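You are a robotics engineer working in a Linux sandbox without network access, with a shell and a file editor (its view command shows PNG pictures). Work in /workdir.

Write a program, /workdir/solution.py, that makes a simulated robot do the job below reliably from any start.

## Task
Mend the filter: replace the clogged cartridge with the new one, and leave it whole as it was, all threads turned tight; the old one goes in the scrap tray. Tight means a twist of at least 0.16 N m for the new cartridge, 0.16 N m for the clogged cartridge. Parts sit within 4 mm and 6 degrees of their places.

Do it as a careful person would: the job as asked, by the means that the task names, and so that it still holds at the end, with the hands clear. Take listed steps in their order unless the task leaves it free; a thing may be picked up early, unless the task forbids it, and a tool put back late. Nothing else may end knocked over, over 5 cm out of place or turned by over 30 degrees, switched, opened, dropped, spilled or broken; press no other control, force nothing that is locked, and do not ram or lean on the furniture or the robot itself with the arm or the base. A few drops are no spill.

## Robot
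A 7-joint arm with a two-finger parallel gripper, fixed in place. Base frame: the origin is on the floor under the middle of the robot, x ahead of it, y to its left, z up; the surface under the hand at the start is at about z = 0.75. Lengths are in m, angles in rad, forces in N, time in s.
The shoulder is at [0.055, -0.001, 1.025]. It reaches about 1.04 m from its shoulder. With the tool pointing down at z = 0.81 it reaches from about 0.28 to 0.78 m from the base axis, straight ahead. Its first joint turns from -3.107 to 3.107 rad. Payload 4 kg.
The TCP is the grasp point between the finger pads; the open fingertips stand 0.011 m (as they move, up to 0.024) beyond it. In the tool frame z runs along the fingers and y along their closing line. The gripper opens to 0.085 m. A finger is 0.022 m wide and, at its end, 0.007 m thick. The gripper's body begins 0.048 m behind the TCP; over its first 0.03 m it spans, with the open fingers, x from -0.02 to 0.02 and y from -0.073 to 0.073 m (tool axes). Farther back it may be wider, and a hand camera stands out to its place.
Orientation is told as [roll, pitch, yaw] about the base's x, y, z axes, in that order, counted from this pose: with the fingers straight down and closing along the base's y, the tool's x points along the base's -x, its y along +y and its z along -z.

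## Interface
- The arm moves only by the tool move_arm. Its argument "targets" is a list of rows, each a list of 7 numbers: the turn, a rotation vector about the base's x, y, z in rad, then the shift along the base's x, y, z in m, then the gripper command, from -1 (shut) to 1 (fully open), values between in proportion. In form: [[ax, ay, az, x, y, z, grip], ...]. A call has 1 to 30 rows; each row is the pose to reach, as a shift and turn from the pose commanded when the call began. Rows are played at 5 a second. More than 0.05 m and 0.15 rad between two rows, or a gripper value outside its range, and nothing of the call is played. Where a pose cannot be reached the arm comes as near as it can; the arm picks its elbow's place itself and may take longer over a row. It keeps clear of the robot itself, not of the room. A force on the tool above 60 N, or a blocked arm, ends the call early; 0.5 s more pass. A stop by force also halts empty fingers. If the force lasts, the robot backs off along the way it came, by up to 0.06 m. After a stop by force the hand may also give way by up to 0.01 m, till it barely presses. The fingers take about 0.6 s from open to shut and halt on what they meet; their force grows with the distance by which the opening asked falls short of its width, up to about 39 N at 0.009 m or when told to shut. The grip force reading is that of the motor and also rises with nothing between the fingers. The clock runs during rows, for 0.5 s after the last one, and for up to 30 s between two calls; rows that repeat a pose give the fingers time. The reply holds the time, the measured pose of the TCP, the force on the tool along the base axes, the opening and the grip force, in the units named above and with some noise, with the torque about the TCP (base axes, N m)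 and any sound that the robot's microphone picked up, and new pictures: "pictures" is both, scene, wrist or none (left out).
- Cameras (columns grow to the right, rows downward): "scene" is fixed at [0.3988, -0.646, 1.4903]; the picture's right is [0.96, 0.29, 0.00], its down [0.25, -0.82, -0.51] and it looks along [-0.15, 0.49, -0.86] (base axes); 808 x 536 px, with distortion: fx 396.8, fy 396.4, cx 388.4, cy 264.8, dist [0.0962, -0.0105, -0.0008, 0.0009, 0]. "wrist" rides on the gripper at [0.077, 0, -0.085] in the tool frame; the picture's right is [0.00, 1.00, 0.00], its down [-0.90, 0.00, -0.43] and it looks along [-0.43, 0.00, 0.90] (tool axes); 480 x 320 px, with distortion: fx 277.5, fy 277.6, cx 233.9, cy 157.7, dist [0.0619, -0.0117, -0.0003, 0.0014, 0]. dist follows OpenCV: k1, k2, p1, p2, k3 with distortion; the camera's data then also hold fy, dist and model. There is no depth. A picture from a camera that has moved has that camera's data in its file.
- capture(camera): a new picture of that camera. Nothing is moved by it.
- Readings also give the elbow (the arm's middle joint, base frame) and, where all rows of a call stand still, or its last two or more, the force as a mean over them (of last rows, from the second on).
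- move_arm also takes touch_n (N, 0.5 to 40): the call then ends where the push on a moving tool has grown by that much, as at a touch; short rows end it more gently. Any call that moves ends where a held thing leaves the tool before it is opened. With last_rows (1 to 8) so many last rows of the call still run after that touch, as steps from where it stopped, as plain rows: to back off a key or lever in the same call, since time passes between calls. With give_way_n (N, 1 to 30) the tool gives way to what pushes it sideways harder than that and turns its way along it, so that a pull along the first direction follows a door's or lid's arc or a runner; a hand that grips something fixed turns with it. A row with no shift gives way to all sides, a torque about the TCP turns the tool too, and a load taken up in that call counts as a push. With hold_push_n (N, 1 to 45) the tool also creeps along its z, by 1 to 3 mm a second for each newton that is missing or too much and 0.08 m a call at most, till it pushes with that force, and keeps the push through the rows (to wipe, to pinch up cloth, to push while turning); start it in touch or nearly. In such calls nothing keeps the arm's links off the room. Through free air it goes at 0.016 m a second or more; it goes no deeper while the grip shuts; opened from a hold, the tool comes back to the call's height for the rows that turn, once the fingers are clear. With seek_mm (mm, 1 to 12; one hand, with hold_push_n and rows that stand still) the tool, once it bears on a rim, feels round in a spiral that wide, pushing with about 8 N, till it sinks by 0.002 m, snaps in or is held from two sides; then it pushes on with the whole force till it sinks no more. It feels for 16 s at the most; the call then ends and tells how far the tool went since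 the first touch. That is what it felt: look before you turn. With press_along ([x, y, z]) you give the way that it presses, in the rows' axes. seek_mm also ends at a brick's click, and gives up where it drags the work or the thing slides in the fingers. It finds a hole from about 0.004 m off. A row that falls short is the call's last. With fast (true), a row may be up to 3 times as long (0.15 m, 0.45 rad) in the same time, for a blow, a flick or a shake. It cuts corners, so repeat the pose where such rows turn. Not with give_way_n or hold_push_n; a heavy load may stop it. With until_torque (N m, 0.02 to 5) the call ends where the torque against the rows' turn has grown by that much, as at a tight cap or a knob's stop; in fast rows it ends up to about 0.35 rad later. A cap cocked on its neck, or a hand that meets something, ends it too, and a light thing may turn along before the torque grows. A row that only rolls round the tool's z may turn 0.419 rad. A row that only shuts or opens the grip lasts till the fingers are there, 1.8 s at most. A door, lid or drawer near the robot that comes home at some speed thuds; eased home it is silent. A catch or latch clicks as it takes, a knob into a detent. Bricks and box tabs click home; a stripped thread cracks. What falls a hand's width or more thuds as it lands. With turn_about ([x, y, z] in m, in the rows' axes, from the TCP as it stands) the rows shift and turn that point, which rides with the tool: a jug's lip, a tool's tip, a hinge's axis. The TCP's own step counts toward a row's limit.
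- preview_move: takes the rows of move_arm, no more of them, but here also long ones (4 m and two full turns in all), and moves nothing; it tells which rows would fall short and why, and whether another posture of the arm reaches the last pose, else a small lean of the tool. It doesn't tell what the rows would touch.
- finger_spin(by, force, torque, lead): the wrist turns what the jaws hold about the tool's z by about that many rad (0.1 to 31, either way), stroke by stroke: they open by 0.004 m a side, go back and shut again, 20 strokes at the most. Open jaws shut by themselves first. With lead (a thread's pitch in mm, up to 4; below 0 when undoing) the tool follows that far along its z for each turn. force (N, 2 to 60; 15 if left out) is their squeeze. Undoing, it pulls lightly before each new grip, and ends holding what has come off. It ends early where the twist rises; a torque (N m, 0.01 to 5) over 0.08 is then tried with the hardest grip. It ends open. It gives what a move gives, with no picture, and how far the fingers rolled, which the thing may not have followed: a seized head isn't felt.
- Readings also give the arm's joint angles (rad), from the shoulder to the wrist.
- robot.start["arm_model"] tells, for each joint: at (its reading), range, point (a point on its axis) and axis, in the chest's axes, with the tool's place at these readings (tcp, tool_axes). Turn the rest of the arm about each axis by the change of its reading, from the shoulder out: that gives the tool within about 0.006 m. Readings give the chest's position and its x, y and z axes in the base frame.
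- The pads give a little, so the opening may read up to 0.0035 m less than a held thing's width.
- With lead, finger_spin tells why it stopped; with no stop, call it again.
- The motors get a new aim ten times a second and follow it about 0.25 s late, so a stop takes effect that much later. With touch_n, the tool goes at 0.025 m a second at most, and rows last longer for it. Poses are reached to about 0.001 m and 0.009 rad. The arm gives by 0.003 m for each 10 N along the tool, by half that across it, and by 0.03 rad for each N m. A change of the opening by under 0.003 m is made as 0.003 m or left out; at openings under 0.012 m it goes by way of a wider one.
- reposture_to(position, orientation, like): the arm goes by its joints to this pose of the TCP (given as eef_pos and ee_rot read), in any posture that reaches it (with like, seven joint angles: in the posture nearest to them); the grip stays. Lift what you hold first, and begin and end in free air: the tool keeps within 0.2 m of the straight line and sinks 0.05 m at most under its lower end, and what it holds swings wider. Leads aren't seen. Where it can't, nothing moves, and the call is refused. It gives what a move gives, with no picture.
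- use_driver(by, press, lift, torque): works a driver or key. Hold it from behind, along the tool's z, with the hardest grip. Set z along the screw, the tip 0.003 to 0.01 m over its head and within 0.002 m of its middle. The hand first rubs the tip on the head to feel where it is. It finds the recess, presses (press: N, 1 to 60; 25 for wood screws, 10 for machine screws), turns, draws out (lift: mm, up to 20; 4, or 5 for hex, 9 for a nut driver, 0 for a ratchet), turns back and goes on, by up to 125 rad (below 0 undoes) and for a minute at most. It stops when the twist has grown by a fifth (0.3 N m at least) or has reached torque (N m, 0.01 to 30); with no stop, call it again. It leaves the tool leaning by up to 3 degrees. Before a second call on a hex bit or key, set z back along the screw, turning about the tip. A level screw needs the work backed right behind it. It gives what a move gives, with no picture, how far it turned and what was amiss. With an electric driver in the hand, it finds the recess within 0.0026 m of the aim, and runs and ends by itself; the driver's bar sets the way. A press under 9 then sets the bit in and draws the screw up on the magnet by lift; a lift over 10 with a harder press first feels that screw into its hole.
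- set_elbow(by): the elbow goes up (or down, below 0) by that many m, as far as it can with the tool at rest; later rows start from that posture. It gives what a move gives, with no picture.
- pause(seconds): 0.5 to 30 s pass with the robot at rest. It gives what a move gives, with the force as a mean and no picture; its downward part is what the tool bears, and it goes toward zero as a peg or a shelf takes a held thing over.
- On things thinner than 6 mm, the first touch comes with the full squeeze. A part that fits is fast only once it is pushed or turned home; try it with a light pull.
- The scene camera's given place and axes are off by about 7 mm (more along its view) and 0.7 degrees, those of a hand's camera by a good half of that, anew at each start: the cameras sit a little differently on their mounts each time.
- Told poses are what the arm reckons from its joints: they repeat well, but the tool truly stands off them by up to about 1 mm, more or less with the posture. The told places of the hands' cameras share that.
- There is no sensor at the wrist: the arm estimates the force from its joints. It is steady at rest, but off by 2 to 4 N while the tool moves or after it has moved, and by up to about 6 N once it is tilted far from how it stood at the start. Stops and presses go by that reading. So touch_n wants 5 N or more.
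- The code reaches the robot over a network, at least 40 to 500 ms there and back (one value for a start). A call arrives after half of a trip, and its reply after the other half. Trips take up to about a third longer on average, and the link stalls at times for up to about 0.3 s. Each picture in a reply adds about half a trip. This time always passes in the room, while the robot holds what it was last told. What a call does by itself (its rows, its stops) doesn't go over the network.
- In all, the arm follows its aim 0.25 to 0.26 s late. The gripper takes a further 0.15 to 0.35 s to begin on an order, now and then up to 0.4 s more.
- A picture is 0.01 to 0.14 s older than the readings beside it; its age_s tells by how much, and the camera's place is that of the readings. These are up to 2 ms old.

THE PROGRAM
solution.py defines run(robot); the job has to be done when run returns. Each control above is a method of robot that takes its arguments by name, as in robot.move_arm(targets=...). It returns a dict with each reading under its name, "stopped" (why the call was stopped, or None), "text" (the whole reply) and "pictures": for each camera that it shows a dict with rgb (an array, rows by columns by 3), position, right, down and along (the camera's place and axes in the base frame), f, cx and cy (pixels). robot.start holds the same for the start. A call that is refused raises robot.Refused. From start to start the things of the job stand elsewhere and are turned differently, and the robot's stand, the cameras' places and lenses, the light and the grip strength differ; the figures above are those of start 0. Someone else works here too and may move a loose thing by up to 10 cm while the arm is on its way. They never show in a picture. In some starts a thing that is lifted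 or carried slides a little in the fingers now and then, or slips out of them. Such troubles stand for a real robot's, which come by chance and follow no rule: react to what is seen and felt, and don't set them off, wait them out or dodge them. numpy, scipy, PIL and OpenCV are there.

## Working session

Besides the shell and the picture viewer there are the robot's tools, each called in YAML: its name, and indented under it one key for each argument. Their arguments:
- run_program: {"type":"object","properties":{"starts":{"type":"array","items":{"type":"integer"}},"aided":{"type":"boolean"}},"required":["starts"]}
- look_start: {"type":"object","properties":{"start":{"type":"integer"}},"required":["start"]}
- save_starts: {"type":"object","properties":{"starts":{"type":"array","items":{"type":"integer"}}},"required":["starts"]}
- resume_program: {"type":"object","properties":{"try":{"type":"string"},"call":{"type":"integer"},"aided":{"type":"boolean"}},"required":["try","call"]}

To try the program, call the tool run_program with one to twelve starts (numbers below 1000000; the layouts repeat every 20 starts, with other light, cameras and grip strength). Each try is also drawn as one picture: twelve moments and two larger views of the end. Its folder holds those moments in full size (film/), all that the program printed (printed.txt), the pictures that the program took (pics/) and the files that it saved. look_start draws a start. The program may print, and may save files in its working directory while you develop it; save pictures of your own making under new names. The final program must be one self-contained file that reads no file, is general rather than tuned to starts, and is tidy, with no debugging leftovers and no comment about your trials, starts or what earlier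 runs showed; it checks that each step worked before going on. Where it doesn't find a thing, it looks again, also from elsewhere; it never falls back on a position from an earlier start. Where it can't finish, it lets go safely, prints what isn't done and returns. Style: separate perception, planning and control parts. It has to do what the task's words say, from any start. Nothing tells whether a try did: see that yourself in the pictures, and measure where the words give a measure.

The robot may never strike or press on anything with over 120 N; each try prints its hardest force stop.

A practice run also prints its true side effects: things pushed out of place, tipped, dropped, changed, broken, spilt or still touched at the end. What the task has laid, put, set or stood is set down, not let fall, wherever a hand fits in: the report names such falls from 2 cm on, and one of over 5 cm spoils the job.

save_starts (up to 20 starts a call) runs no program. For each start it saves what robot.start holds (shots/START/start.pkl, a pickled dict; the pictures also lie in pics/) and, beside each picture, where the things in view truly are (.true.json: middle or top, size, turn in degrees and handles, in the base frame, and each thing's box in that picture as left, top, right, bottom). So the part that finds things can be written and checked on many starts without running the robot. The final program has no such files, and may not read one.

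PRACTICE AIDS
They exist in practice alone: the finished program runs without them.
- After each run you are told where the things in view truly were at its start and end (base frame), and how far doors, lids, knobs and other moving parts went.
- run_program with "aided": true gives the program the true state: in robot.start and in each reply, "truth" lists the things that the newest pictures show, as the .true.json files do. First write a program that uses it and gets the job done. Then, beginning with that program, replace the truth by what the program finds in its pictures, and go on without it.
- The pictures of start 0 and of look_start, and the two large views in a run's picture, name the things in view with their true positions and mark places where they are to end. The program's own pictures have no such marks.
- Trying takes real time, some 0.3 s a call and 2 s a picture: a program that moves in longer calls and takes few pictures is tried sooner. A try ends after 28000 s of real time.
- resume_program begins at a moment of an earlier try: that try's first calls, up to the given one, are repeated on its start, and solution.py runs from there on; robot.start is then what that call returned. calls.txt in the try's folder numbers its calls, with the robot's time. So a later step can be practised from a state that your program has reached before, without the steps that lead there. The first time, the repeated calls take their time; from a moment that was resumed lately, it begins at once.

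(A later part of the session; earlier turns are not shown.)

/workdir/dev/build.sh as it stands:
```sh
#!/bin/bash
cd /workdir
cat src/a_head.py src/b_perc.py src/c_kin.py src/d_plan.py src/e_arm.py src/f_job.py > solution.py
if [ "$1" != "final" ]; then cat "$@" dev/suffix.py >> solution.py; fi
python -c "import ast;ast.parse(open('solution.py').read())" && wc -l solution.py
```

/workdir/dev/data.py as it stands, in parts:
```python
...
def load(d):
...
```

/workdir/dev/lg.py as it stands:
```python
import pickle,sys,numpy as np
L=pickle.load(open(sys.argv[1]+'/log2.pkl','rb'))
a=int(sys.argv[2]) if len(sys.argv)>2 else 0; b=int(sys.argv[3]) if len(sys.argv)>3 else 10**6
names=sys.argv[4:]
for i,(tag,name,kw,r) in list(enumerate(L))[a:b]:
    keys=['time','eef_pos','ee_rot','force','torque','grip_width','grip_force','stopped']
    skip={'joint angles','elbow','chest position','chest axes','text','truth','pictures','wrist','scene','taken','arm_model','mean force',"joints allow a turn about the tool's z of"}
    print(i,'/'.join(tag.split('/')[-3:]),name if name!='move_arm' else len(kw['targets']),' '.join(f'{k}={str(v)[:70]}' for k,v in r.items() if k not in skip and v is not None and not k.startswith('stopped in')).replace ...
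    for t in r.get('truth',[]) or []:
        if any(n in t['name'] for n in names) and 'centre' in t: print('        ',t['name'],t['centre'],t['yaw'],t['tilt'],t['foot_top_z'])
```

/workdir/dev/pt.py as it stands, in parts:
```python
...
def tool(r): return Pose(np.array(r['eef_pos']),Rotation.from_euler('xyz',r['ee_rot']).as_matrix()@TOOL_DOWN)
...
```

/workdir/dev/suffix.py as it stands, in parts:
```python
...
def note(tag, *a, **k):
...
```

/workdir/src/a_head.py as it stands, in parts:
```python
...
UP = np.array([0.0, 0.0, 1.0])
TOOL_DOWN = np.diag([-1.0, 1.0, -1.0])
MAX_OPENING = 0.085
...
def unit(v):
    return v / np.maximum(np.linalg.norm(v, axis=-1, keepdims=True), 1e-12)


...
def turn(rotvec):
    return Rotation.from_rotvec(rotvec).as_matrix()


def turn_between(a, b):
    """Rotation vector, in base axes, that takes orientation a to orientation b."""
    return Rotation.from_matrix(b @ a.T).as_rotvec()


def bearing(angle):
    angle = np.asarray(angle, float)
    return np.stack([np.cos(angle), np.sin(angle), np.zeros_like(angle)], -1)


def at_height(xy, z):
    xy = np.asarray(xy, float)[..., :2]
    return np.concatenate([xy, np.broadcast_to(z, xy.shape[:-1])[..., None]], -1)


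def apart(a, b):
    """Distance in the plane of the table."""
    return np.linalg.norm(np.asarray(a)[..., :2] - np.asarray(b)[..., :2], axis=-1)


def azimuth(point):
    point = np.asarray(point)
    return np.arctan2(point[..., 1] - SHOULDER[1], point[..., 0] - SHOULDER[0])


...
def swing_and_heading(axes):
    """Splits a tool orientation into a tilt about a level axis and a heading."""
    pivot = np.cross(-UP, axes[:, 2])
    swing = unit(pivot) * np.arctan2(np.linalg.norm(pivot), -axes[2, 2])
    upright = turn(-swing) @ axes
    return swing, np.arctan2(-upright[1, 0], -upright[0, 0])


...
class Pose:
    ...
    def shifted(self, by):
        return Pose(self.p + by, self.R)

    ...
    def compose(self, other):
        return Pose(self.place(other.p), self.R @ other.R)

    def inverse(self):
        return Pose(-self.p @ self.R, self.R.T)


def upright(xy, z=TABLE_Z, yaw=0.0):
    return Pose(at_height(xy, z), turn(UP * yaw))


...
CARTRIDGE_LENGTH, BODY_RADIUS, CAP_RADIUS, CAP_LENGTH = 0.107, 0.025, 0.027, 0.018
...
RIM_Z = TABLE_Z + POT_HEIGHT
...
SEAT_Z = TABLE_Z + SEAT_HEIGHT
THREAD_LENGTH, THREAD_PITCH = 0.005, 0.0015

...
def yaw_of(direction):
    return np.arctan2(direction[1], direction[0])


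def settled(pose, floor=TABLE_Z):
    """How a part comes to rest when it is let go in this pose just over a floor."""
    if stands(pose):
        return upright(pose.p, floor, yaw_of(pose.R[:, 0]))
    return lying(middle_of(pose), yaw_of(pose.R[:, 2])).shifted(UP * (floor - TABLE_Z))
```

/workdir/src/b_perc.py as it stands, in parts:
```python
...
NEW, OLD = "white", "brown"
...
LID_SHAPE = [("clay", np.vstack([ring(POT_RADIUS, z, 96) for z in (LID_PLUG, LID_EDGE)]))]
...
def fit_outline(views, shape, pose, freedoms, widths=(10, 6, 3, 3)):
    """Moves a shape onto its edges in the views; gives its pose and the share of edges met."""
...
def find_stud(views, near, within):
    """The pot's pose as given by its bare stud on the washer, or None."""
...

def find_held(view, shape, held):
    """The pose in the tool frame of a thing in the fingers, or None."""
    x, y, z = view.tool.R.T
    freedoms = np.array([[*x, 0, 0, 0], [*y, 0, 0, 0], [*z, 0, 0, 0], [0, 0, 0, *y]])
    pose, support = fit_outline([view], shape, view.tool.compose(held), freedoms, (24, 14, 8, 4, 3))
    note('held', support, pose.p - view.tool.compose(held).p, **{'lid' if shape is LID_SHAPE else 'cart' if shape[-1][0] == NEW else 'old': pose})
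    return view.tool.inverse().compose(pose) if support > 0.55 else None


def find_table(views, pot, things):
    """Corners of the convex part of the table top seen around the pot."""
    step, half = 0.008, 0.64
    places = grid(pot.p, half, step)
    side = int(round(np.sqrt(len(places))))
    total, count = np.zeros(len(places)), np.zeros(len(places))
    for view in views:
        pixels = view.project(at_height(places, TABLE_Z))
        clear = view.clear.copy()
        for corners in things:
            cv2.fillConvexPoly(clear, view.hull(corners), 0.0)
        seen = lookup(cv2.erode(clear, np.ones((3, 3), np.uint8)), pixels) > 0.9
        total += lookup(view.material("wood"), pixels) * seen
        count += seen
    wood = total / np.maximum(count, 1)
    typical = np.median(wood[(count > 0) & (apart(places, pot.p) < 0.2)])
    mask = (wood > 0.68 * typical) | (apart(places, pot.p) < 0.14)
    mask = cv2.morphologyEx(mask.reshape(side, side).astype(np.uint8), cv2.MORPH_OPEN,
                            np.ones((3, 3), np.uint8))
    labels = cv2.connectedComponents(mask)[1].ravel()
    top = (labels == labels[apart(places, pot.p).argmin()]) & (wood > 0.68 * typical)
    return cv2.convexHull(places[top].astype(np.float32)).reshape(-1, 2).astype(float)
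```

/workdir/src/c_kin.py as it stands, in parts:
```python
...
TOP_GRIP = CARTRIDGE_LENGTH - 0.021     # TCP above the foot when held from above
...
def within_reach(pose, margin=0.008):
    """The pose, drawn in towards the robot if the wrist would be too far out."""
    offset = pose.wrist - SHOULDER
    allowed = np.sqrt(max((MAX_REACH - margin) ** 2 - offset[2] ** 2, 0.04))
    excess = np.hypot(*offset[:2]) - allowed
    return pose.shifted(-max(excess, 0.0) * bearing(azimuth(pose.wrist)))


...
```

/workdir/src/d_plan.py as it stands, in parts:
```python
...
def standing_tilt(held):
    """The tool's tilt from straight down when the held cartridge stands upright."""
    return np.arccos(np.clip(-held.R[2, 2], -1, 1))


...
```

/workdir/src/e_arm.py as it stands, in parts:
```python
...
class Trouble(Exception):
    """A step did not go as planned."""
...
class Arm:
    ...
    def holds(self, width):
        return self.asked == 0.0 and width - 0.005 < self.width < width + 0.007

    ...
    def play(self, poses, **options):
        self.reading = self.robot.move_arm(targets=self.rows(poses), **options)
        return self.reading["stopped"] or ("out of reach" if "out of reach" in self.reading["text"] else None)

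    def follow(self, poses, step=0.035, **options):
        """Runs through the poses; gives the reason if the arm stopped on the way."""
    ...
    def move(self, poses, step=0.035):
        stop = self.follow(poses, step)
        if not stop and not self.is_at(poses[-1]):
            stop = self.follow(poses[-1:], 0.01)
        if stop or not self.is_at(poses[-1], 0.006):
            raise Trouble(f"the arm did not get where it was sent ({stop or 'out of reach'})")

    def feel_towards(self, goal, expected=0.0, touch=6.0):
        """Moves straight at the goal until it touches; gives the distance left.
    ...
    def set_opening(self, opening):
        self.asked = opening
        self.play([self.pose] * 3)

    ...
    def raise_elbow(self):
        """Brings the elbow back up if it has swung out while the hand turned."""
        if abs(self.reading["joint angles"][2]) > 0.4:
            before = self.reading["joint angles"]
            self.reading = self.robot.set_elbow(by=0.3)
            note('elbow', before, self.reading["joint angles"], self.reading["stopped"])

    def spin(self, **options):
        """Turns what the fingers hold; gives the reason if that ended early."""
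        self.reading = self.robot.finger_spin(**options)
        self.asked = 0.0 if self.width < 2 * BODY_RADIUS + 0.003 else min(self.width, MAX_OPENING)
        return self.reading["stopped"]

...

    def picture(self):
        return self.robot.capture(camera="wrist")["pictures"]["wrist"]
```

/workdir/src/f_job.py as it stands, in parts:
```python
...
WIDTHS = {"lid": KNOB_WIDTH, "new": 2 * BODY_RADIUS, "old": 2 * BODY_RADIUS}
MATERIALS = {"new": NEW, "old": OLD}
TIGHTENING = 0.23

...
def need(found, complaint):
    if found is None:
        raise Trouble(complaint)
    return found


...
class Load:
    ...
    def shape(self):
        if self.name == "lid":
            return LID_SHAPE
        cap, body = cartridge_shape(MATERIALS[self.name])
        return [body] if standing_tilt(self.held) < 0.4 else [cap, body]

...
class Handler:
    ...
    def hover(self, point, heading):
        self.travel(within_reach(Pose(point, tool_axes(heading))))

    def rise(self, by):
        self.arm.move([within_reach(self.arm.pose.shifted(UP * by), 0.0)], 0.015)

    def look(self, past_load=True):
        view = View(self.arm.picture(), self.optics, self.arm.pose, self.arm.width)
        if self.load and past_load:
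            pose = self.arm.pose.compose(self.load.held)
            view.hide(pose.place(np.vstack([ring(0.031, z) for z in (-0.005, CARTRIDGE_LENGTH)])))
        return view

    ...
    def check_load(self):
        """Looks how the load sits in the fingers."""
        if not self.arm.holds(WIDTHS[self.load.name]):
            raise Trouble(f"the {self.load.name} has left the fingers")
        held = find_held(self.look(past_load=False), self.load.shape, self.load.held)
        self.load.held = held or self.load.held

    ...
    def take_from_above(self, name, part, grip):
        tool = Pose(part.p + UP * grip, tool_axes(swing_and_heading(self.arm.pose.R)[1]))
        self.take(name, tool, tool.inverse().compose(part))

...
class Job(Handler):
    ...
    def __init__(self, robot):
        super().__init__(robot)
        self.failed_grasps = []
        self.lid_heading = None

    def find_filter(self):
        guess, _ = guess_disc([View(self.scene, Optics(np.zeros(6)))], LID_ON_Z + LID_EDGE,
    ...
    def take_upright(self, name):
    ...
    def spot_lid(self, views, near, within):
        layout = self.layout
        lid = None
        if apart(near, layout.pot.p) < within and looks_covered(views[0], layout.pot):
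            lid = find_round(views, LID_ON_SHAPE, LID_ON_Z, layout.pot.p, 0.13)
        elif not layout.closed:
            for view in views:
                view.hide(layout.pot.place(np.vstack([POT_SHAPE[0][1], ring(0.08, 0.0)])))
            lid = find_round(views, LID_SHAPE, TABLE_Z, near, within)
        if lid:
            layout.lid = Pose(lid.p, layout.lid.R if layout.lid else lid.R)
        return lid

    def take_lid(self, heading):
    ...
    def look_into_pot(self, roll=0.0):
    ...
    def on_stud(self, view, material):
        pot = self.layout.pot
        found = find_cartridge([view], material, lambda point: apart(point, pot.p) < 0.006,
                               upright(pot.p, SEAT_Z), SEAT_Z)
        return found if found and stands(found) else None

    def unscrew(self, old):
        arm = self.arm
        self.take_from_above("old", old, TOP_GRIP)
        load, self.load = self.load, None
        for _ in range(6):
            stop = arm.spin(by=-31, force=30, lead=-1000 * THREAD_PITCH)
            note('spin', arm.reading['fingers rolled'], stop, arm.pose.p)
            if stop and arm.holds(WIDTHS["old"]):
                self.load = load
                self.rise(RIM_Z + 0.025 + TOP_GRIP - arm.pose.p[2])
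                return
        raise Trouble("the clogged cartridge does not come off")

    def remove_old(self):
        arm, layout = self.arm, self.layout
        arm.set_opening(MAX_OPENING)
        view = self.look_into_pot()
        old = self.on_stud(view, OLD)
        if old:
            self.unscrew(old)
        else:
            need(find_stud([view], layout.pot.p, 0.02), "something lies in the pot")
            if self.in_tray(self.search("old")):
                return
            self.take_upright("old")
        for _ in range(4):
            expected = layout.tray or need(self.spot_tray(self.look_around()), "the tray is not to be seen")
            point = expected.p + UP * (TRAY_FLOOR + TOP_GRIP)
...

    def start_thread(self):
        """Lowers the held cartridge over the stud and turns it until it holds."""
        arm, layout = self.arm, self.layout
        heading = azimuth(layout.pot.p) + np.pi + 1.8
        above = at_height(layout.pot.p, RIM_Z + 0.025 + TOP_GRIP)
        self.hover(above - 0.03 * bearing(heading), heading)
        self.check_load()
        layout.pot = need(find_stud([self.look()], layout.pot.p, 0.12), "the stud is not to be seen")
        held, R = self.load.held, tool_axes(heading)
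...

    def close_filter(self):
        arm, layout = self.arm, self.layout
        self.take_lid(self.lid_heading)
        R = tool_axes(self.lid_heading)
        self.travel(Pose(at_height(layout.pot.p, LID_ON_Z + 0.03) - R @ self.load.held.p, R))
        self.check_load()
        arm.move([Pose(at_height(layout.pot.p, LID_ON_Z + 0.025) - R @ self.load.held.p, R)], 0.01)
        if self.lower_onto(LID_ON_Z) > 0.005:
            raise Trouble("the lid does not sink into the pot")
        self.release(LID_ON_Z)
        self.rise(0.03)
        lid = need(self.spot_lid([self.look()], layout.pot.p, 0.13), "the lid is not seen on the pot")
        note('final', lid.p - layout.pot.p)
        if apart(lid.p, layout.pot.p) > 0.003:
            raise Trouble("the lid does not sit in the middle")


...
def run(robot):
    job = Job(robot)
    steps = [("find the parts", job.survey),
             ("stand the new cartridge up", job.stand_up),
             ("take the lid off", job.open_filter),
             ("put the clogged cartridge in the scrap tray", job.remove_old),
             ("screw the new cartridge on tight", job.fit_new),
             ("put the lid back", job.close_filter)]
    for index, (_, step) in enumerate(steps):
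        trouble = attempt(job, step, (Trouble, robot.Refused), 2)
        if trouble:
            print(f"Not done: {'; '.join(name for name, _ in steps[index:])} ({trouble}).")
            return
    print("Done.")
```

View /workdir/runs/011_start8/film.png

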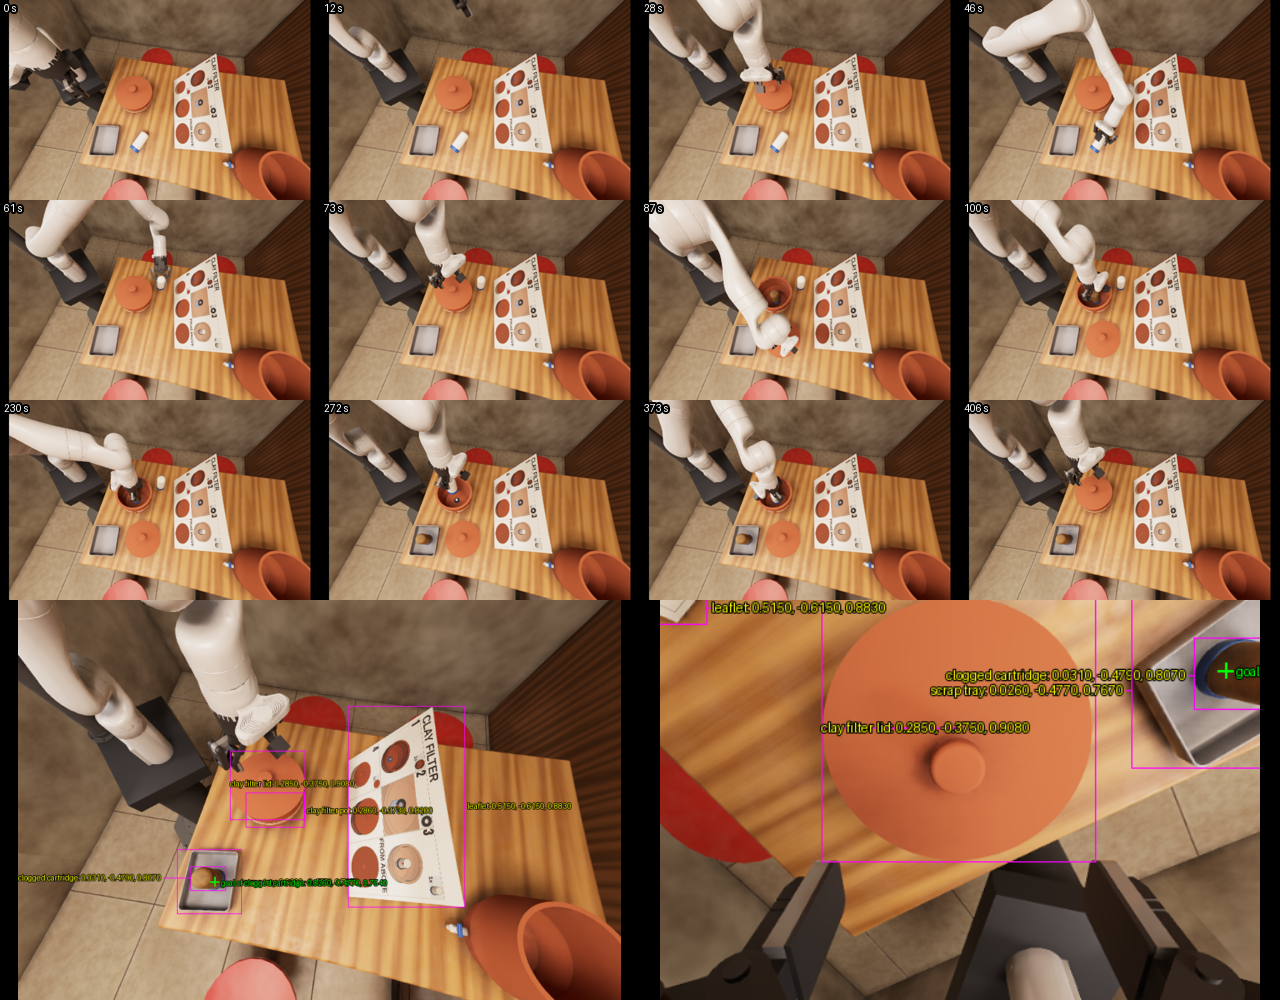

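```bash
cd /workdir && cat runs/018_start2/notes.txt; cat runs/018_start21/notes.txt; cat runs/018_start2/printed.txt
```

```text
3 round 1 lid_err[1.1,4.0]
16 calib 0.962 [1.0,-0.8,2.1,-2.7,3.0,1.7] lid_err[-0.4,1.2]
16 leaflet 0.807
16 tray 0.717 tray_err[-2.7,3.0]
16 cartridge 1.47 cart_err[3.1,-0.9,0.0] tilt 92/92
16 grasp 0.312 52 0.072
18 elbow [-0.143, 0.688, 0.492, 1.021, -0.307, 1.496, -1.382] [-0.232, 0.67, 0.295, 1.016, -0.183, 1.477, -1.459] None
20 cartridge 1.63 cart_err[1.2,0.3,0.0] tilt 92/92
22 take 0.000463
25 held 0.92 [-1.5,1.8,-2.1] cart_err[-1.4,1.2,-0.2] tilt 91/92
28 held 0.814 [-1.3,1.9,0.3] cart_err[-0.5,-0.1,1.4] tilt 0/1
29 down 0.0018
35 covered [1000.0,1000.0,1000.0,1000.0,1000.0,1000.0,1000.0,1000.0]
35 round 0.98 lid_err[-0.8,1.5]
37 take 0.000573
41 held 0.991 [0.2,0.9,0.1] lid_err[-0.4,1.2]
42 down 0.000121
46 elbow [-0.332, 0.503, -0.435, 1.925, 0.29, 0.778, -0.476] [-0.178, 0.471, -0.22, 1.932, 0.141, 0.757, -0.333] None
48 round 0.847 pot_err[-0.6,1.3]
48 cartridge 1.4 old_err[-0.5,1.0,-0.5] tilt 0/0
50 take 0.000477
52 spin -12.8 None [598.9,-195.8,861.9]
53 spin -12.6 None [598.9,-195.9,865.4]
54 spin -6.28 it has come off its thread and is still held [598.5,-197.6,870.9]
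56 elbow [-0.675, 0.785, -0.759, 1.009, 0.501, 1.518, 3.025] [-0.675, 0.785, -0.759, 1.009, 0.501, 1.517, 3.025] None
59 tray 0.822 tray_err[-0.8,1.5]
60 held 0.873 [-0.8,1.5,-5.5] old_err[-1.2,2.1,-2.0] tilt 0/1
62 down -0.00195
66 cartridge 1.86 old_err[-0.7,1.9,-3.5] tilt 0/0
69 round 0.848 pot_err[-0.8,0.8]
69 cartridge 0
69 stud 0.945 1 0.993 pot_err[-0.3,0.1]
72 cartridge 1.36 cart_err[0.7,1.5,0.5] tilt 0/0
75 cartridge 1.35 cart_err[0.8,1.5,0.5] tilt 0/0
77 take 0.000556
81 held 0.809 [-0.6,-0.1,-0.4] cart_err[-0.7,2.1,0.0] tilt 2/1
82 TROUBLE the stud is not to be seen
85 held 0.925 [-0.9,0.6,-1.3] cart_err[0.4,0.8,-1.1] tilt 2/1
86 down -0.00138
91 round 0.851 pot_err[-0.9,0.8]
91 cartridge 0
91 stud 0.955 1 0.993 pot_err[-0.3,0.2]
94 cartridge 1.2 cart_err[0.4,1.2,0.5] tilt 0/0
96 take 0.0011
100 held 0.835 [-0.9,0.5,-1.0] cart_err[-0.3,2.5,0.4] tilt 1/0
101 TROUBLE the stud is not to be seen
105 held 0.733 [-3.4,5.0,-7.3] cart_err[0.5,0.5,-6.8] tilt 4/1
107 down -0.00488
3 round 1 lid_err[0.3,-0.2]
16 calib 0.976 [0.9,-0.1,-5.6,-1.0,-2.2,-4.3] lid_err[0.9,-0.1]
16 leaflet 0.975
16 tray 0.668 tray_err[-0.6,2.3]
16 cartridge 1.55 cart_err[2.2,-1.0,0.0] tilt 92/92
16 grasp 2.5 51.9 0.0756
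18 elbow [-0.784, 0.794, 0.48, 0.813, -0.333, 1.593, -1.401] [-0.887, 0.777, 0.195, 0.803, -0.134, 1.573, -1.499] None
20 cartridge 1.47 cart_err[2.6,-0.1,0.0] tilt 92/92
22 take 0.00071
25 held 0.47 [-3.5,5.6,2.3] cart_err[-2.9,7.1,6.4] tilt 89/92
28 held 0.357 [-3.0,-4.1,3.4] cart_err[-0.6,-4.5,1.7] tilt 5/8
29 down 0.00205
34 covered [1000.0,1000.0,1000.0,1000.0,1000.0,1000.0,1000.0,1000.0]
34 round 0.986 lid_err[0.6,0.1]
36 take 0.000495
40 held 1 [0.1,0.7,-0.1] lid_err[0.9,-0.0]
41 down -0.000311
46 round 0.874 pot_err[0.6,0.0]
46 cartridge 1.35 old_err[0.9,-0.6,-0.5] tilt 0/0
48 take 0.000286
50 spin -12.8 None [420.5,-490.2,862.3]
51 spin -9.46 it turns too hard, or the strokes slip, at about 0.62 N m [420.1,-489.7,864.6]
52 spin -2.63 it has come off its thread and is still held [417.5,-486.0,867.3]
54 elbow [-1.171, 0.827, -0.609, 0.86, 0.419, 1.552, 2.972] [-1.136, 0.806, -0.501, 0.864, 0.34, 1.534, 3.012] None
57 tray 0.703 tray_err[2.9,1.7]
58 held 0.849 [1.6,0.5,-2.2] old_err[0.9,0.2,-1.4] tilt 1/1
60 down -0.00203
64 cartridge 1.67 old_err[0.3,1.0,-3.5] tilt 0/0
67 round 0.889 pot_err[1.1,-0.0]
67 cartridge 0
67 stud 0.871 1 0.845 pot_err[1.2,-0.9]
70 cartridge 1.44 cart_err[0.2,-0.5,0.5] tilt 0/0
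72 elbow [-0.595, 0.534, 0.693, 1.721, -0.387, 1.031, -1.721] [-0.675, 0.51, 0.567, 1.719, -0.312, 1.009, -1.791] None
74 cartridge 1.46 cart_err[0.1,-0.7,0.5] tilt 0/0
76 take 0.000414
79 elbow [-0.717, 0.6, 0.508, 1.789, -0.375, 0.848, -1.751] [-0.827, 0.578, 0.34, 1.785, -0.251, 0.82, -1.862] None
82 held 0.864 [1.5,0.2,0.2] cart_err[1.4,0.9,-0.0] tilt 1/0
83 TROUBLE the stud is not to be seen
86 held 0.885 [2.1,0.3,-1.7] cart_err[0.9,-0.8,-1.1] tilt 1/2
87 down -0.00183
92 round 0.887 pot_err[1.0,0.1]
92 cartridge 0
92 stud 0.872 1 0.858 pot_err[1.0,-0.6]
95 cartridge 1.51 cart_err[0.9,-0.3,0.5] tilt 0/0
97 elbow [-0.775, 0.471, 0.408, 1.742, -0.227, 0.969, -1.871] [-0.775, 0.471, 0.408, 1.742, -0.227, 0.969, -1.871] None
99 cartridge 1.51 cart_err[0.9,-0.6,0.5] tilt 0/0
101 take 0.000362
106 held 0.835 [1.8,0.4,-0.1] cart_err[1.7,0.6,0.3] tilt 1/1
107 TROUBLE the stud is not to be seen
110 held 0.865 [1.8,0.0,-1.6] cart_err[1.1,-0.5,-1.9] tilt 1/1
111 down -0.00181
TROUBLE 82 the stud is not to be seen
TROUBLE 101 the stud is not to be seen
Not done: screw the new cartridge on tight; put the lid back (the stud is not to be seen).
```

```bash
cd /workdir && python - <<'EOF'
import re
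def sub(path, old, new):
    s=open(path).read(); assert s.count(old)==1,(path,old,s.count(old)); open(path,'w').write(s.replace(old,new))
def between(path, start, end, new):
    s=open(path).read(); i=s.index(start); j=s.index(end,i); open(path,'w').write(s[:i]+new+s[j:])
A,B,D,E,F=['src/'+x for x in ('a_head.py','b_perc.py','d_plan.py','e_arm.py','f_job.py')]
sub(A,"THREAD_LENGTH, THREAD_PITCH = 0.005, 0.0015","THREAD_LENGTH, THREAD_PITCH, THREAD_ANGLE = 0.005, 0.0018, 6 * np.pi")
sub(A,"return upright(pose.p, floor, yaw_of(pose.R[:, 0]))","return upright(pose.p, floor)")
between(B,"def find_held(","def find_table(",'''def find_held(view, shape, held):
    """The pose in the tool frame of a thing in the fingers, or None.

    It may have slid or swung between the pads; one held crosswise may also sit askew.
    """
    expected, closing = view.tool.compose(held), view.tool.R[:, 1]
    askew = unit(np.cross(closing, expected.R[:, 2]))
    freedoms = np.vstack([np.eye(6)[:3], [0, 0, 0, *closing], [0, 0, 0, *askew]])
    fits = []
    for count, bonus in ((3, 0.1), (4, 0.05), (5, 0.0)):
        pose, support = fit_outline([view], shape, expected, freedoms[:count], (24, 14, 8, 4, 3))
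        fits.append((support + bonus, pose))
    support, pose = max(fits, key=lambda fit: fit[0])
    note('held', *[f[0] for f in fits], pose.p - expected.p, **{'lid' if shape is LID_SHAPE else 'cart' if shape[-1][0] == NEW else 'old': pose})
    return view.tool.inverse().compose(pose) if support > 0.6 else None


''')
sub(E,'[2]) > 0.4:','[2]) > 0.8:')
between(E,"    def spin(self","    def picture(",'''    def spin(self, by, **options):
        """Turns what the fingers hold along its thread; gives the angle and why it ended early."""
        self.reading = self.robot.finger_spin(by=by, force=30, lead=np.sign(by) * 1000 * THREAD_PITCH,
                                              **options)
        self.asked = 0.0 if self.width < 2 * BODY_RADIUS + 0.003 else min(self.width, MAX_OPENING)
        note('spin', self.reading['fingers rolled'], self.reading['stopped'], self.pose.p)
        return self.reading["fingers rolled"], self.reading["stopped"] or ""

    def is_anchored(self):
        """Pulls lightly on what the fingers hold; it stays lifted if it is free."""
        start = self.pose
        resisted = self.follow([start.shifted(UP * 0.008)], 0.002, touch_n=7)
        note('pull', bool(resisted), self.pose.p - start.p)
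        if resisted:
            self.follow([start], 0.002)
        return bool(resisted)

    def twist_borne(self, torque):
        """Turns the shut hand slowly clockwise until it meets the torque; gives the twist then."""
        start, before = self.pose, self.reading["torque"][2]
        stop = self.play([Pose(start.p, turn(-UP * 0.02 * i) @ start.R) for i in range(1, 31)],
                         until_torque=torque)
        note('twist', before, self.reading["torque"][2], turn_between(start.R, self.pose.R)[2], stop)
        return self.reading["torque"][2] - before

''')
sub(F,"        self.lid_heading = None\n","        self.lid_heading = None\n        self.wound = THREAD_ANGLE       # how far the cartridge on the stud is screwed on\n")
sub(F,"""        if lid:
            layout.lid = Pose(lid.p, layout.lid.R if layout.lid else lid.R)
""","""        layout.lid = lid or layout.lid
""")
between(F,"    def unscrew(self","    def remove_old(",'''    def unscrew(self, name, cartridge):
        """Undoes a cartridge, in short strokes near the thread's end, and lifts it out."""
        arm = self.arm
        self.take_from_above(name, cartridge, TOP_GRIP)
        load, self.load = self.load, None
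        for _ in range(20):
            self.wound += arm.spin(-float(np.clip(self.wound - 2.5, 1.1, 8.2)))[0]
            arm.set_opening(0.0)
            if not arm.holds(WIDTHS[name]):
                raise Trouble("the fingers have lost the cartridge")
            if not arm.is_anchored():
                self.load, self.wound = load, 0.0
                self.rise(RIM_Z + 0.025 + TOP_GRIP - arm.pose.p[2])
                return
        raise Trouble("the cartridge does not come off")

''')
sub(F,"self.unscrew(old)",'self.unscrew("old", old)')
between(F,"    def start_thread(self","    def close_filter(",'''    def lower_over_stud(self):
        """Brings the held cartridge down until its thread bears on that of the stud."""
        arm, layout = self.arm, self.layout
        for _ in range(3):
            expected = layout.pot
            heading = azimuth(expected.p) + np.pi + 1.8
            above = at_height(expected.p, RIM_Z + 0.025 + TOP_GRIP)
            self.hover(above + 0.035 * bearing(heading), heading)
            self.check_load()
            layout.pot = need(find_stud([self.look()], expected.p, 0.12), "the stud is not to be seen")
            if apart(layout.pot.p, expected.p) < 0.02:
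                break
        held = self.load.held
        foot = Pose(at_height(layout.pot.p, SEAT_Z + THREAD_LENGTH), arm.pose.R @ held.R)
        if standing_tilt(held) > 0.04:
            foot.R = turn(-swing_and_heading(foot.R @ TOOL_DOWN)[0]) @ foot.R
        goal = foot.compose(held.inverse())
        arm.move([within_reach(Pose(at_height(goal.p, above[2]), goal.R), 0.0),
                  goal.shifted(UP * 0.07), goal.shifted(UP * 0.025)], 0.015)
        arm.feel_towards(goal.shifted(-UP * 0.008), 0.014)
        note('stud touch', arm.pose.p - goal.p)
        arm.play([arm.pose] * 6, hold_push_n=6)
        note('pushed', arm.pose.p - goal.p)
        if arm.pose.p[2] - goal.p[2] > 0.003:
            stop = arm.play([arm.pose] * 3, hold_push_n=8, seek_mm=7)
            note('seek', arm.pose.p - goal.p, stop)

    def start_thread(self):
        """Turns the cartridge half a turn without letting go, and tries whether it holds."""
        arm, held = self.arm, self.load.held
        for _ in range(2):
            foot = arm.pose.compose(held)
            stop = arm.follow([Pose(foot.p, turn(-UP * angle) @ foot.R).compose(held.inverse())
                               for angle in np.arange(1, 7) * 0.3], hold_push_n=6)
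            note('turned', arm.pose.p, stop)
        if not (arm.holds(WIDTHS["new"]) and arm.is_anchored()):
            raise Trouble("the new cartridge does not take on its thread")
        self.load, self.wound = None, 3.6

    def tighten(self):
        arm = self.arm
        for _ in range(6):
            rolled, stop = arm.spin(20.0, torque=TIGHTENING)
            self.wound += rolled
            if stop:
                arm.set_opening(0.0)
                note('wound', self.wound)
                if arm.holds(WIDTHS["new"]) and arm.twist_borne(TIGHTENING) > TIGHT:
                    return
        raise Trouble("the new cartridge does not turn tight")

    def fit_new(self):
        arm, layout = self.arm, self.layout
        arm.set_opening(MAX_OPENING)
        view = self.look_into_pot()
        new = self.on_stud(view, NEW)
        if new:
            self.take_from_above("new", new, TOP_GRIP)
            self.load = None
        else:
            need(find_stud([view], layout.pot.p, 0.02), "something lies in the pot")
            self.take_upright("new")
            self.lower_over_stud()
            self.start_thread()
        self.tighten()
        arm.set_opening(0.072)
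        self.rise(0.12)
        need(self.on_stud(self.look_into_pot(), NEW), "the new cartridge does not stand on its stud")

''')
sub(F,"TIGHTENING = 0.23","TIGHT, TIGHTENING = 0.18, 0.23")
sub(F,"(Trouble, robot.Refused), 2)","(Trouble, robot.Refused), 3)")
EOF
dev/build.sh /dev/null
```

```text
1704 solution.py
```

run_program:
  starts: [42,43]
  aided: true

```text
start 42: the program ran to its end; ended at 358 s after 107 calls; force stops 0; side effects: cf candle is still touched; picture: runs/021_start42/film.png
truly, at the start (base frame, m): clay filter pot middle [0.599, -0.196, 0.82], turned -140.0 degrees; clay filter lid middle [0.599, -0.196, 0.908], turned -140.0 degrees; new cartridge middle [0.629, -0.487, 0.776], turned 174.0 degrees; scrap tray top [0.45, -0.486, 0.754], turned -83.0 degrees
truly, at the end (base frame, m): clay filter pot middle [0.659, -0.017, 0.84], turned -12.0 degrees; clay filter lid middle [0.459, -0.007, 0.776], turned -140.0 degrees; new cartridge middle [0.659, -0.017, 0.849], turned -135.0 degrees; clogged cartridge middle [0.449, -0.488, 0.807], turned 56.0 degrees; scrap tray top [0.45, -0.486, 0.754], turned -83.0 degrees; leaflet middle [0.882, -0.162, 0.883], turned -98.0 degrees
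TROUBLE 98 the new cartridge does not take on its thread
TROUBLE2 107 something lies where the load was to go
Not done: screw the new cartridge on tight; put the lid back (something lies where the load was to go).

start 43: the program ran to its end; ended at 699 s after 174 calls; force stops 0; side effects: none; picture: runs/021_start43/film.png
truly, at the start (base frame, m): clay filter pot middle [0.349, -0.485, 0.82], turned -146.0 degrees; clay filter lid middle [0.349, -0.485, 0.908], turned -146.0 degrees; new cartridge middle [0.281, -0.696, 0.776], turned -148.0 degrees; scrap tray top [0.135, -0.598, 0.754], turned -144.0 degrees
truly, at the end (base frame, m): clay filter pot middle [0.349, -0.484, 0.82], turned -179.0 degrees; clay filter lid middle [0.518, -0.325, 0.776], turned -146.0 degrees; new cartridge middle [0.349, -0.484, 0.825], turned -27.0 degrees; clogged cartridge middle [0.137, -0.595, 0.807], turned 71.0 degrees; scrap tray top [0.135, -0.598, 0.754], turned -144.0 degrees; scrap tray middle [0.135, -0.598, 0.767], turned -144.0 degrees; leaflet middle [0.624, -0.636, 0.883], turned -135.0 degrees
TROUBLE 114 the new cartridge does not turn tight
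TROUBLE 142 the new cartridge does not turn tight
TROUBLE 170 the new cartridge does not turn tight
Not done: screw the new cartridge on tight; put the lid back (the new cartridge does not turn tight).
```

```bash
cd /workdir && tail -n +18 runs/021_start42/notes.txt; echo; tail -n +18 runs/021_start43/notes.txt | head -60; python dev/lg.py runs/021_start42 88 101 "pot" "new cart" | cut -c1-260
```

```text
46 cartridge 1.38 old_err[-0.9,-1.2,-0.5] tilt 0/0
48 take 0.000241
50 spin -8.2 None [598.8,-195.8,859.4]
52 pull True [0.0,0.0,0.0]
54 spin -8.15 None [598.8,-195.7,862.2]
56 pull True [0.0,0.0,0.0]
58 spin -1.1 None [597.8,-195.5,863.0]
60 pull True [-0.3,0.1,0.0]
62 spin -1.1 None [598.5,-195.7,863.4]
64 pull True [0.0,0.0,0.0]
66 spin -1.1 None [599.1,-195.7,864.7]
68 pull False [-0.3,-0.5,8.0]
72 tray 0.769 tray_err[-1.1,-0.6]
73 held 1.03 0.957 0.954 [-0.5,-0.8,-5.3] old_err[-0.8,-0.0,-2.5] tilt 0/1
75 down -0.00281
79 cartridge 1.87 old_err[-1.3,-0.2,-3.5] tilt 0/0
82 round 0.838 pot_err[-0.2,-0.6]
82 cartridge 0
82 stud 0.954 1 0.998 pot_err[0.4,-1.1]
85 cartridge 1.36 cart_err[0.7,-1.4,0.5] tilt 0/0
87 take 0.000532
91 held 0.956 0.882 0.853 [-0.1,-1.3,-0.8] cart_err[0.1,-0.3,-1.3] tilt 0/0
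92 stud 0.978 1 1 pot_err[-0.1,-0.8]
94 stud touch [0.1,0.7,-0.2]
95 pushed [0.1,0.6,-0.2]
96 turned [599.1,-196.3,862.1] None
97 turned [597.7,-196.8,861.5] None
98 pull False [-0.1,0.0,0.0]
98 TROUBLE the new cartridge does not take on its thread
103 held 0.862 0.812 0.846 [1.0,-0.7,0.1] cart_err[0.4,-0.7,-0.3] tilt 0/0
105 down 0.0244
107 TROUBLE2 something lies where the load was to go

45 cartridge 1.45 old_err[-0.9,0.8,-0.5] tilt 0/0
47 take 0.00122
49 spin -8.2 None [349.0,-484.7,860.6]
51 pull True [0.0,0.0,0.0]
53 spin -8.15 None [349.1,-484.5,863.6]
55 pull True [-0.1,0.0,0.0]
57 spin -1.1 None [349.1,-484.4,864.1]
59 pull True [0.0,0.0,0.0]
61 spin -1.1 None [348.9,-484.4,864.6]
63 pull True [0.0,0.0,0.0]
65 spin -1.1 None [348.9,-484.2,864.5]
67 pull False [-0.5,-0.2,7.6]
71 tray 0.738 tray_err[1.5,2.9]
72 held 1.06 1.01 0.978 [-1.0,0.8,-4.0] old_err[-0.7,1.4,-2.3] tilt 0/1
74 down -0.0018
78 cartridge 1.78 old_err[-1.1,1.6,-3.5] tilt 0/0
81 round 0.965 pot_err[-1.1,1.1]
81 cartridge 0
81 stud 0.953 1 0.991 pot_err[-1.0,0.5]
84 cartridge 1.26 cart_err[-0.1,1.4,0.5] tilt 0/0
86 take 0.000824
90 held 0.895 0.857 0.807 [-0.4,1.1,-1.0] cart_err[-0.5,1.6,-1.3] tilt 0/0
91 stud 0.983 1 0.998 pot_err[-1.2,0.7]
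93 stud touch [0.5,0.8,-0.6]
94 pushed [0.5,0.8,-0.6]
95 turned [348.6,-484.6,862.0] None
96 turned [349.1,-484.6,861.5] None
97 pull True [-0.2,0.6,-0.2]
99 spin 14.1 None [348.6,-484.4,858.6]
100 spin 0.733 the twist at the wrist rose to the torque asked for [348.6,-483.9,858.9]
101 wound 18.5
102 twist 0.03 -0.18 -0.014 stopped in row 2: the torque grew by the amount asked; the commanded pose is now the measured one
103 spin 0.017 the twist at the wrist rose to the torque asked for [348.5,-483.9,858.8]
104 wound 18.5
105 twist 0.09 -0.14 -0.014 stopped in row 3: the torque grew by the amount asked; the commanded pose is now the measured one
106 spin 0.017 the twist at the wrist rose to the torque asked for [348.5,-484.0,858.9]
107 wound 18.5
108 twist 0.1 -0.12 -0.014 stopped in row 2: the torque grew by the amount asked; the commanded pose is now the measured one
109 spin 0.017 the twist at the wrist rose to the torque asked for [348.5,-484.0,859.1]
110 wound 18.5
111 twist -0.05 -0.3 -0.012 stopped in row 3: the torque grew by the amount asked; the commanded pose is now the measured one
112 spin 0.035 the twist at the wrist rose to the torque asked for [348.4,-483.9,859.7]
113 wound 18.6
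114 twist 0.05 -0.21 -0.014 stopped in row 3: the torque grew by the amount asked; the commanded pose is now the measured one
114 TROUBLE the new cartridge does not turn tight
121 round 0.945 pot_err[-0.7,1.3]
121 cartridge 1.37 cart_err[-0.9,0.7,-0.5] tilt 0/0
123 take 2.73e-05
125 spin 0.035 the twist at the wrist rose to the torque asked for [348.6,-484.1,857.3]
126 wound 18.6
127 twist 0.06 -0.19 -0.016 stopped in row 2: the torque grew by the amount asked; the commanded pose is now the measured one
128 spin 0.017 the twist at the wrist rose to the torque asked for [349.0,-483.6,857.6]
129 wound 18.6
130 twist -0.1 -0.33 -0.014 stopped in row 2: the torque grew by the amount asked; the commanded pose is now the measured one
131 spin 0.017 the twist at the wrist rose to the torque asked for [349.0,-483.7,857.8]
132 wound 18.6
133 twist 0.04 -0.33 -0.019 stopped in row 3: the torque grew by the amount asked; the commanded pose is now the measured one
134 spin 0.035 the twist at the wrist rose to the torque asked for [349.0,-483.8,858.0]
135 wound 18.7
136 twist 0.14 -0.08 -0.013 stopped in row 2: the torque grew by the amount asked; the commanded pose is now the measured one
88 pick_up/take/set_opening 3 time=312.0 p=[0.4582,-0.319,0.836] r=[0.003,-0.003,3.07] f=[-0.9,0.0,-0.6] t=[0.1,0.03,-0.04] gwidth=0.0491 gf=20.2
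         clay filter pot [0.598, -0.196, 0.82] -140.0 0 [0.75, 0.89]
         new cartridge [0.457, -0.319, 0.804] -165.0 0 [0.75, 0.857]
89 pick_up/rise/move 4 time=313.4 p=[0.4583,-0.3195,0.8511] r=[0.003,-0.002,3.07] f=[-0.8,-0.2,-3.3] t=[0.13,-0.03,-0.22] gwidth=0.0491 gf=20.7
         clay filter pot [0.598, -0.196, 0.82] -140.0 0 [0.75, 0.89]
         new cartridge [0.457, -0.319, 0.819] -165.0 0 [0.765, 0.872]
90 hover/travel/move 23 time=318.7 p=[0.5932,-0.2311,1.001] r=[-0.002,0.004,-1.689] f=[-0.4,0.6,-2.8] t=[-0.11,-0.02,-0.07] gwidth=0.0491 gf=20.7
         clay filter pot [0.598, -0.196, 0.82] -140.0 0 [0.75, 0.89]
         new cartridge [0.593, -0.232, 0.969] -78.0 0 [0.915, 1.022]
91 lower_over_stud/check_load/look capture 
         clay filter pot [0.598, -0.196, 0.82] -140.0 0 [0.75, 0.89]
         new cartridge [0.593, -0.232, 0.969] -78.0 0 [0.915, 1.022]
92 fit_new/lower_over_stud/look capture 
         clay filter pot [0.598, -0.196, 0.82] -140.0 0 [0.75, 0.89]
         new cartridge [0.593, -0.232, 0.969] -78.0 0 [0.915, 1.022]
93 fit_new/lower_over_stud/move 13 time=322.6 p=[0.5985,-0.1956,0.8874] r=[-0.002,0.004,-1.689] f=[-0.3,0.6,-2.2] t=[-0.02,0.01,-0.08] gwidth=0.0491 gf=20.9
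         clay filter pot [0.598, -0.196, 0.82] -140.0 0 [0.75, 0.89]
         new cartridge [0.598, -0.196, 0.855] -78.0 0 [0.801, 0.909]
94 fit_new/lower_over_stud/feel_towards 11 stopped=stopped in row 9: the f on the tool changed by as much as was aske time=325.0 p=[0.5982,-0.1951,0.8626] r=[0.0,0.005,-1.689] f=[0.7,-0.1,-1.2] t=[0.08,0.0,0.1] gwidth=0.0491 gf=20.6
         clay filter pot [0.598, -0.196, 0.82] -140.0 0 [0.75, 0.89]
         new cartridge [0.598, -0.196, 0.83] -78.0 0 [0.776, 0.883]
95 attempt/fit_new/lower_over_stud 6 time=326.9 p=[0.5982,-0.1952,0.8626] r=[0.0,0.004,-1.689] f=[-0.2,1.4,4.7] t=[0.1,0.09,0.07] gwidth=0.0491 gf=21.1
         clay filter pot [0.598, -0.196, 0.82] -140.0 0 [0.75, 0.89]
         new cartridge [0.598, -0.196, 0.83] -78.0 0 [0.776, 0.883]
96 attempt/fit_new/start_thread 20 time=331.5 p=[0.5991,-0.1963,0.8621] r=[0.0,0.003,2.796] f=[-4.2,4.1,3.6] t=[-0.21,-0.06,-0.07] gwidth=0.0491 gf=20.7
         clay filter pot [0.598, -0.196, 0.82] -140.0 0 [0.75, 0.89]
         new cartridge [0.598, -0.196, 0.829] 179.0 0 [0.776, 0.883]
97 attempt/fit_new/start_thread 20 time=336.2 p=[0.5977,-0.1968,0.8615] r=[0.0,0.0,0.998] f=[-2.8,2.2,4.4] t=[0.09,-0.04,-0.05] gwidth=0.0491 gf=20.8
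         clay filter pot [0.598, -0.196, 0.82] -140.0 0 [0.75, 0.89]
         new cartridge [0.598, -0.196, 0.829] 76.0 0 [0.775, 0.882]
98 fit_new/start_thread/is_anchored 7 time=338.2 p=[0.5976,-0.1968,0.8615] r=[0.0,0.0,0.998] f=[0.4,1.7,-7.9] t=[0.07,-0.23,-0.05] gwidth=0.0491 gf=21.1
         clay filter pot [0.598, -0.196, 0.82] -140.0 0 [0.75, 0.89]
         new cartridge [0.598, -0.196, 0.829] 76.0 0 [0.775, 0.882]
99 recover/rise/move 12 time=342.1 p=[0.5978,-0.1983,1.0136] r=[0.005,0.009,0.995] f=[-0.4,-0.2,-19.8] t=[0.05,0.05,-0.15] gwidth=0.0491 gf=20.7
         clay filter pot [0.598, -0.198, 0.972] -140.0 0 [0.901, 1.043]
         new cartridge [0.598, -0.198, 0.981] 76.0 0 [0.927, 1.035]
100 recover/rise/move 3 time=343.3 p=[0.5976,-0.1963,1.0101] r=[0.0,-0.004,0.995] f=[-0.6,0.7,-19.7] t=[-0.13,-0.1,0.02] gwidth=0.0491 gf=20.7
         clay filter pot [0.598, -0.195, 0.969] -140.0 0 [0.898, 1.039]
         new cartridge [0.598, -0.195, 0.978] 76.0 0 [0.924, 1.031]
```

```bash
cd /workdir && python - <<'EOF'
import pickle
L=pickle.load(open('runs/021_start42/log2.pkl','rb'))
print(L[98][3]['text'][:600])
print(L[52][3]['text'][:600])
L=pickle.load(open('runs/021_start43/log2.pkl','rb'))
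for i in [45,*range(96,116),125,170]:
    tag,name,kw,r=L[i]; T={t['name']:t for t in r['truth']}
    a=T.get('clay filter pot'); b=T.get('new cartridge') if i>50 else T.get('clogged cartridge')
    print(i,name,a and a['yaw'],b and b['yaw'],a and b and (b['yaw']-a['yaw'])%360,b and b['foot_top_z'],r.get('torque'),r.get('fingers rolled'))
print(L[100][3]['text'][:900]); print(L[100][3]['truth'])
EOF
```

```text
time: 338.2
eef_pos: [0.5976, -0.1968, 0.8615]
ee_rot: [0.0, 0.0, 0.998]
force: [0.4, 1.7, -7.9]
mean force: [0.41, 1.75, -7.93]
torque: [0.07, -0.23, -0.05]
grip_width: 0.0491
grip_force: 21.1
joint angles: [-0.093, 0.817, 0.501, 1.306, -0.401, 1.119, -1.508]
elbow: [0.367, -0.035, 1.311]
joints allow a turn about the tool's z of: [1.92, -5.411]
chest position: [0.0, 0.0001, 1.0249]
chest axes: [[1.0, 0.0, -0.0002], [0.0, 1.0, 0.0], [0.0002, 0.0, 1.0]]
time: 166.8
eef_pos: [0.5988, -0.1958, 0.8594]
ee_rot: [-0.021, 0.002, -1.581]
force: [-0.1, 1.0, -0.1]
torque: [-0.07, 0.03, -0.05]
grip_width: 0.0489
grip_force: 21.0
joint angles: [-0.611, 0.871, -0.534, 1.246, 0.443, 1.159, 1.609]
elbow: [0.319, -0.189, 1.298]
joints allow a turn about the tool's z of: [5.585, -1.745]
chest position: [-0.0001, 0.0001, 1.0249]
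chest axes: [[1.0, 0.0, 0.0], [0.0, 1.0, 0.0], [0.0, 0.0, 1.0]]
stopped in row 4: the force on the tool changed by as much as was asked; the commanded pose now lies on the row's line, as far along as the tool got
45 capture -146.0 -146.0 0.0 [0.771, 0.878] None None
96 move_arm -146.0 157.0 303.0 [0.775, 0.882] [0.23, 0.35, 0.06] None
97 move_arm -146.0 157.0 303.0 [0.775, 0.882] [0.04, 0.23, 0.03] None
98 move_arm -146.0 157.0 303.0 [0.775, 0.882] [0.06, 0.24, 0.03] None
99 finger_spin -146.0 67.0 213.0 [0.772, 0.879] [0.09, 0.25, 0.09] 14.137
100 finger_spin -146.0 9.0 155.0 [0.771, 0.878] [-0.08, 0.18, 0.02] 0.733
101 move_arm -146.0 9.0 155.0 [0.771, 0.878] [-0.01, 0.18, 0.03] None
102 move_arm -146.0 8.0 154.0 [0.771, 0.878] [0.09, 0.09, -0.18] None
103 finger_spin -146.0 7.0 153.0 [0.771, 0.878] [0.2, 0.25, 0.11] 0.017
104 move_arm -146.0 7.0 153.0 [0.771, 0.878] [0.19, 0.2, 0.09] None
105 move_arm -146.0 6.0 152.0 [0.771, 0.878] [0.26, -0.07, -0.14] None
106 finger_spin -147.0 5.0 152.0 [0.771, 0.878] [-0.23, -0.02, 0.11] 0.017
107 move_arm -147.0 5.0 152.0 [0.771, 0.878] [-0.18, -0.02, 0.1] None
108 move_arm -147.0 5.0 152.0 [0.771, 0.878] [-0.23, 0.07, -0.12] None
109 finger_spin -148.0 5.0 153.0 [0.771, 0.878] [-0.01, -0.02, -0.05] 0.017
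110 move_arm -148.0 5.0 153.0 [0.771, 0.878] [-0.04, 0.01, -0.05] None
111 move_arm -148.0 4.0 152.0 [0.771, 0.878] [0.04, 0.05, -0.3] None
112 finger_spin -149.0 3.0 152.0 [0.771, 0.878] [0.03, 0.0, 0.03] 0.035
113 move_arm -149.0 3.0 152.0 [0.771, 0.878] [-0.02, 0.05, 0.05] None
114 move_arm -149.0 3.0 152.0 [0.771, 0.878] [0.22, 0.01, -0.21] None
115 move_arm -149.0 3.0 152.0 [0.771, 0.878] [0.16, 0.19, 0.06] None
125 finger_spin -153.0 1.0 154.0 [0.771, 0.878] [-0.07, 0.16, 0.08] 0.035
170 move_arm -179.0 -27.0 152.0 [0.771, 0.878] [0.05, -0.15, -0.23] None
time: 414.9
eef_pos: [0.3486, -0.4839, 0.8589]
ee_rot: [-0.002, 0.002, 1.939]
force: [0.8, 0.0, 1.7]
mean force: [0.65, -0.38, 1.86]
torque: [-0.08, 0.18, 0.02]
grip_width: 0.0733
grip_force: 0.1
joint angles: [-0.913, 0.77, 0.229, 1.342, -0.185, 1.049, -0.031]
elbow: [0.2361, -0.236, 1.326]
chest position: [0.0001, 0.0, 1.0249]
chest axes: [[1.0, 0.0, 0.0], [0.0, 1.0, 0.0], [0.0, 0.0, 1.0]]
fingers rolled: 0.733
strokes: 2
stopped: the twist at the wrist rose to the torque asked for
[{'name': 'clay filter pot', 'centre': [0.348, -0.485, 0.82], 'size': [0.194, 0.194, 0.14], 'yaw': -146.0, 'tilt': 0, 'foot_top_z': [0.75, 0.89]}, {'name': 'cartridge washer', 'centre': [0.348, -0.485, 0.768], 'size': [0.032, 0.032, 0.005], 'yaw': -146.0, 'tilt': 0, 'foot_top_z': [0.766, 0.771]}, {'name': 'clay filter lid', 'centre': [0.518, -0.325, 0.776], 'size': [0.194, 0.194, 0.053], 'yaw': -146.0, 'tilt': 0, 'foot_top_z': [0.75, 0.803]}, {'name': 'new cartridge', 'centre': [0.348, -0.485, 0.825], 'size': [0.054, 0.054, 0.107], 'yaw': 9.0, 'tilt': 0, 'foot_top_z': [0.771, 0.878]}, {'name': 'scrap tray', 'top': [0.135, -0.598, 0.754], 'size': [0.144, 0.124], 'yaw': -144.0}, {'name': 'scrap tray', 'centre': [0.135, -0.598, 0.767], 'size':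 [0.15, 0.13, 0.035], 'yaw': -144.0, 'tilt': 0, 'foot_top_z': [0.75, 0.785]}, {'name': 'leaflet', 'centre': [0.624, -0.636, 0.883], 'size': [0.42, 0.193, 0.265], 'yaw': -135.0, 'tilt': 0, 'foot_top_z': [0.75, 1.015]}]
```

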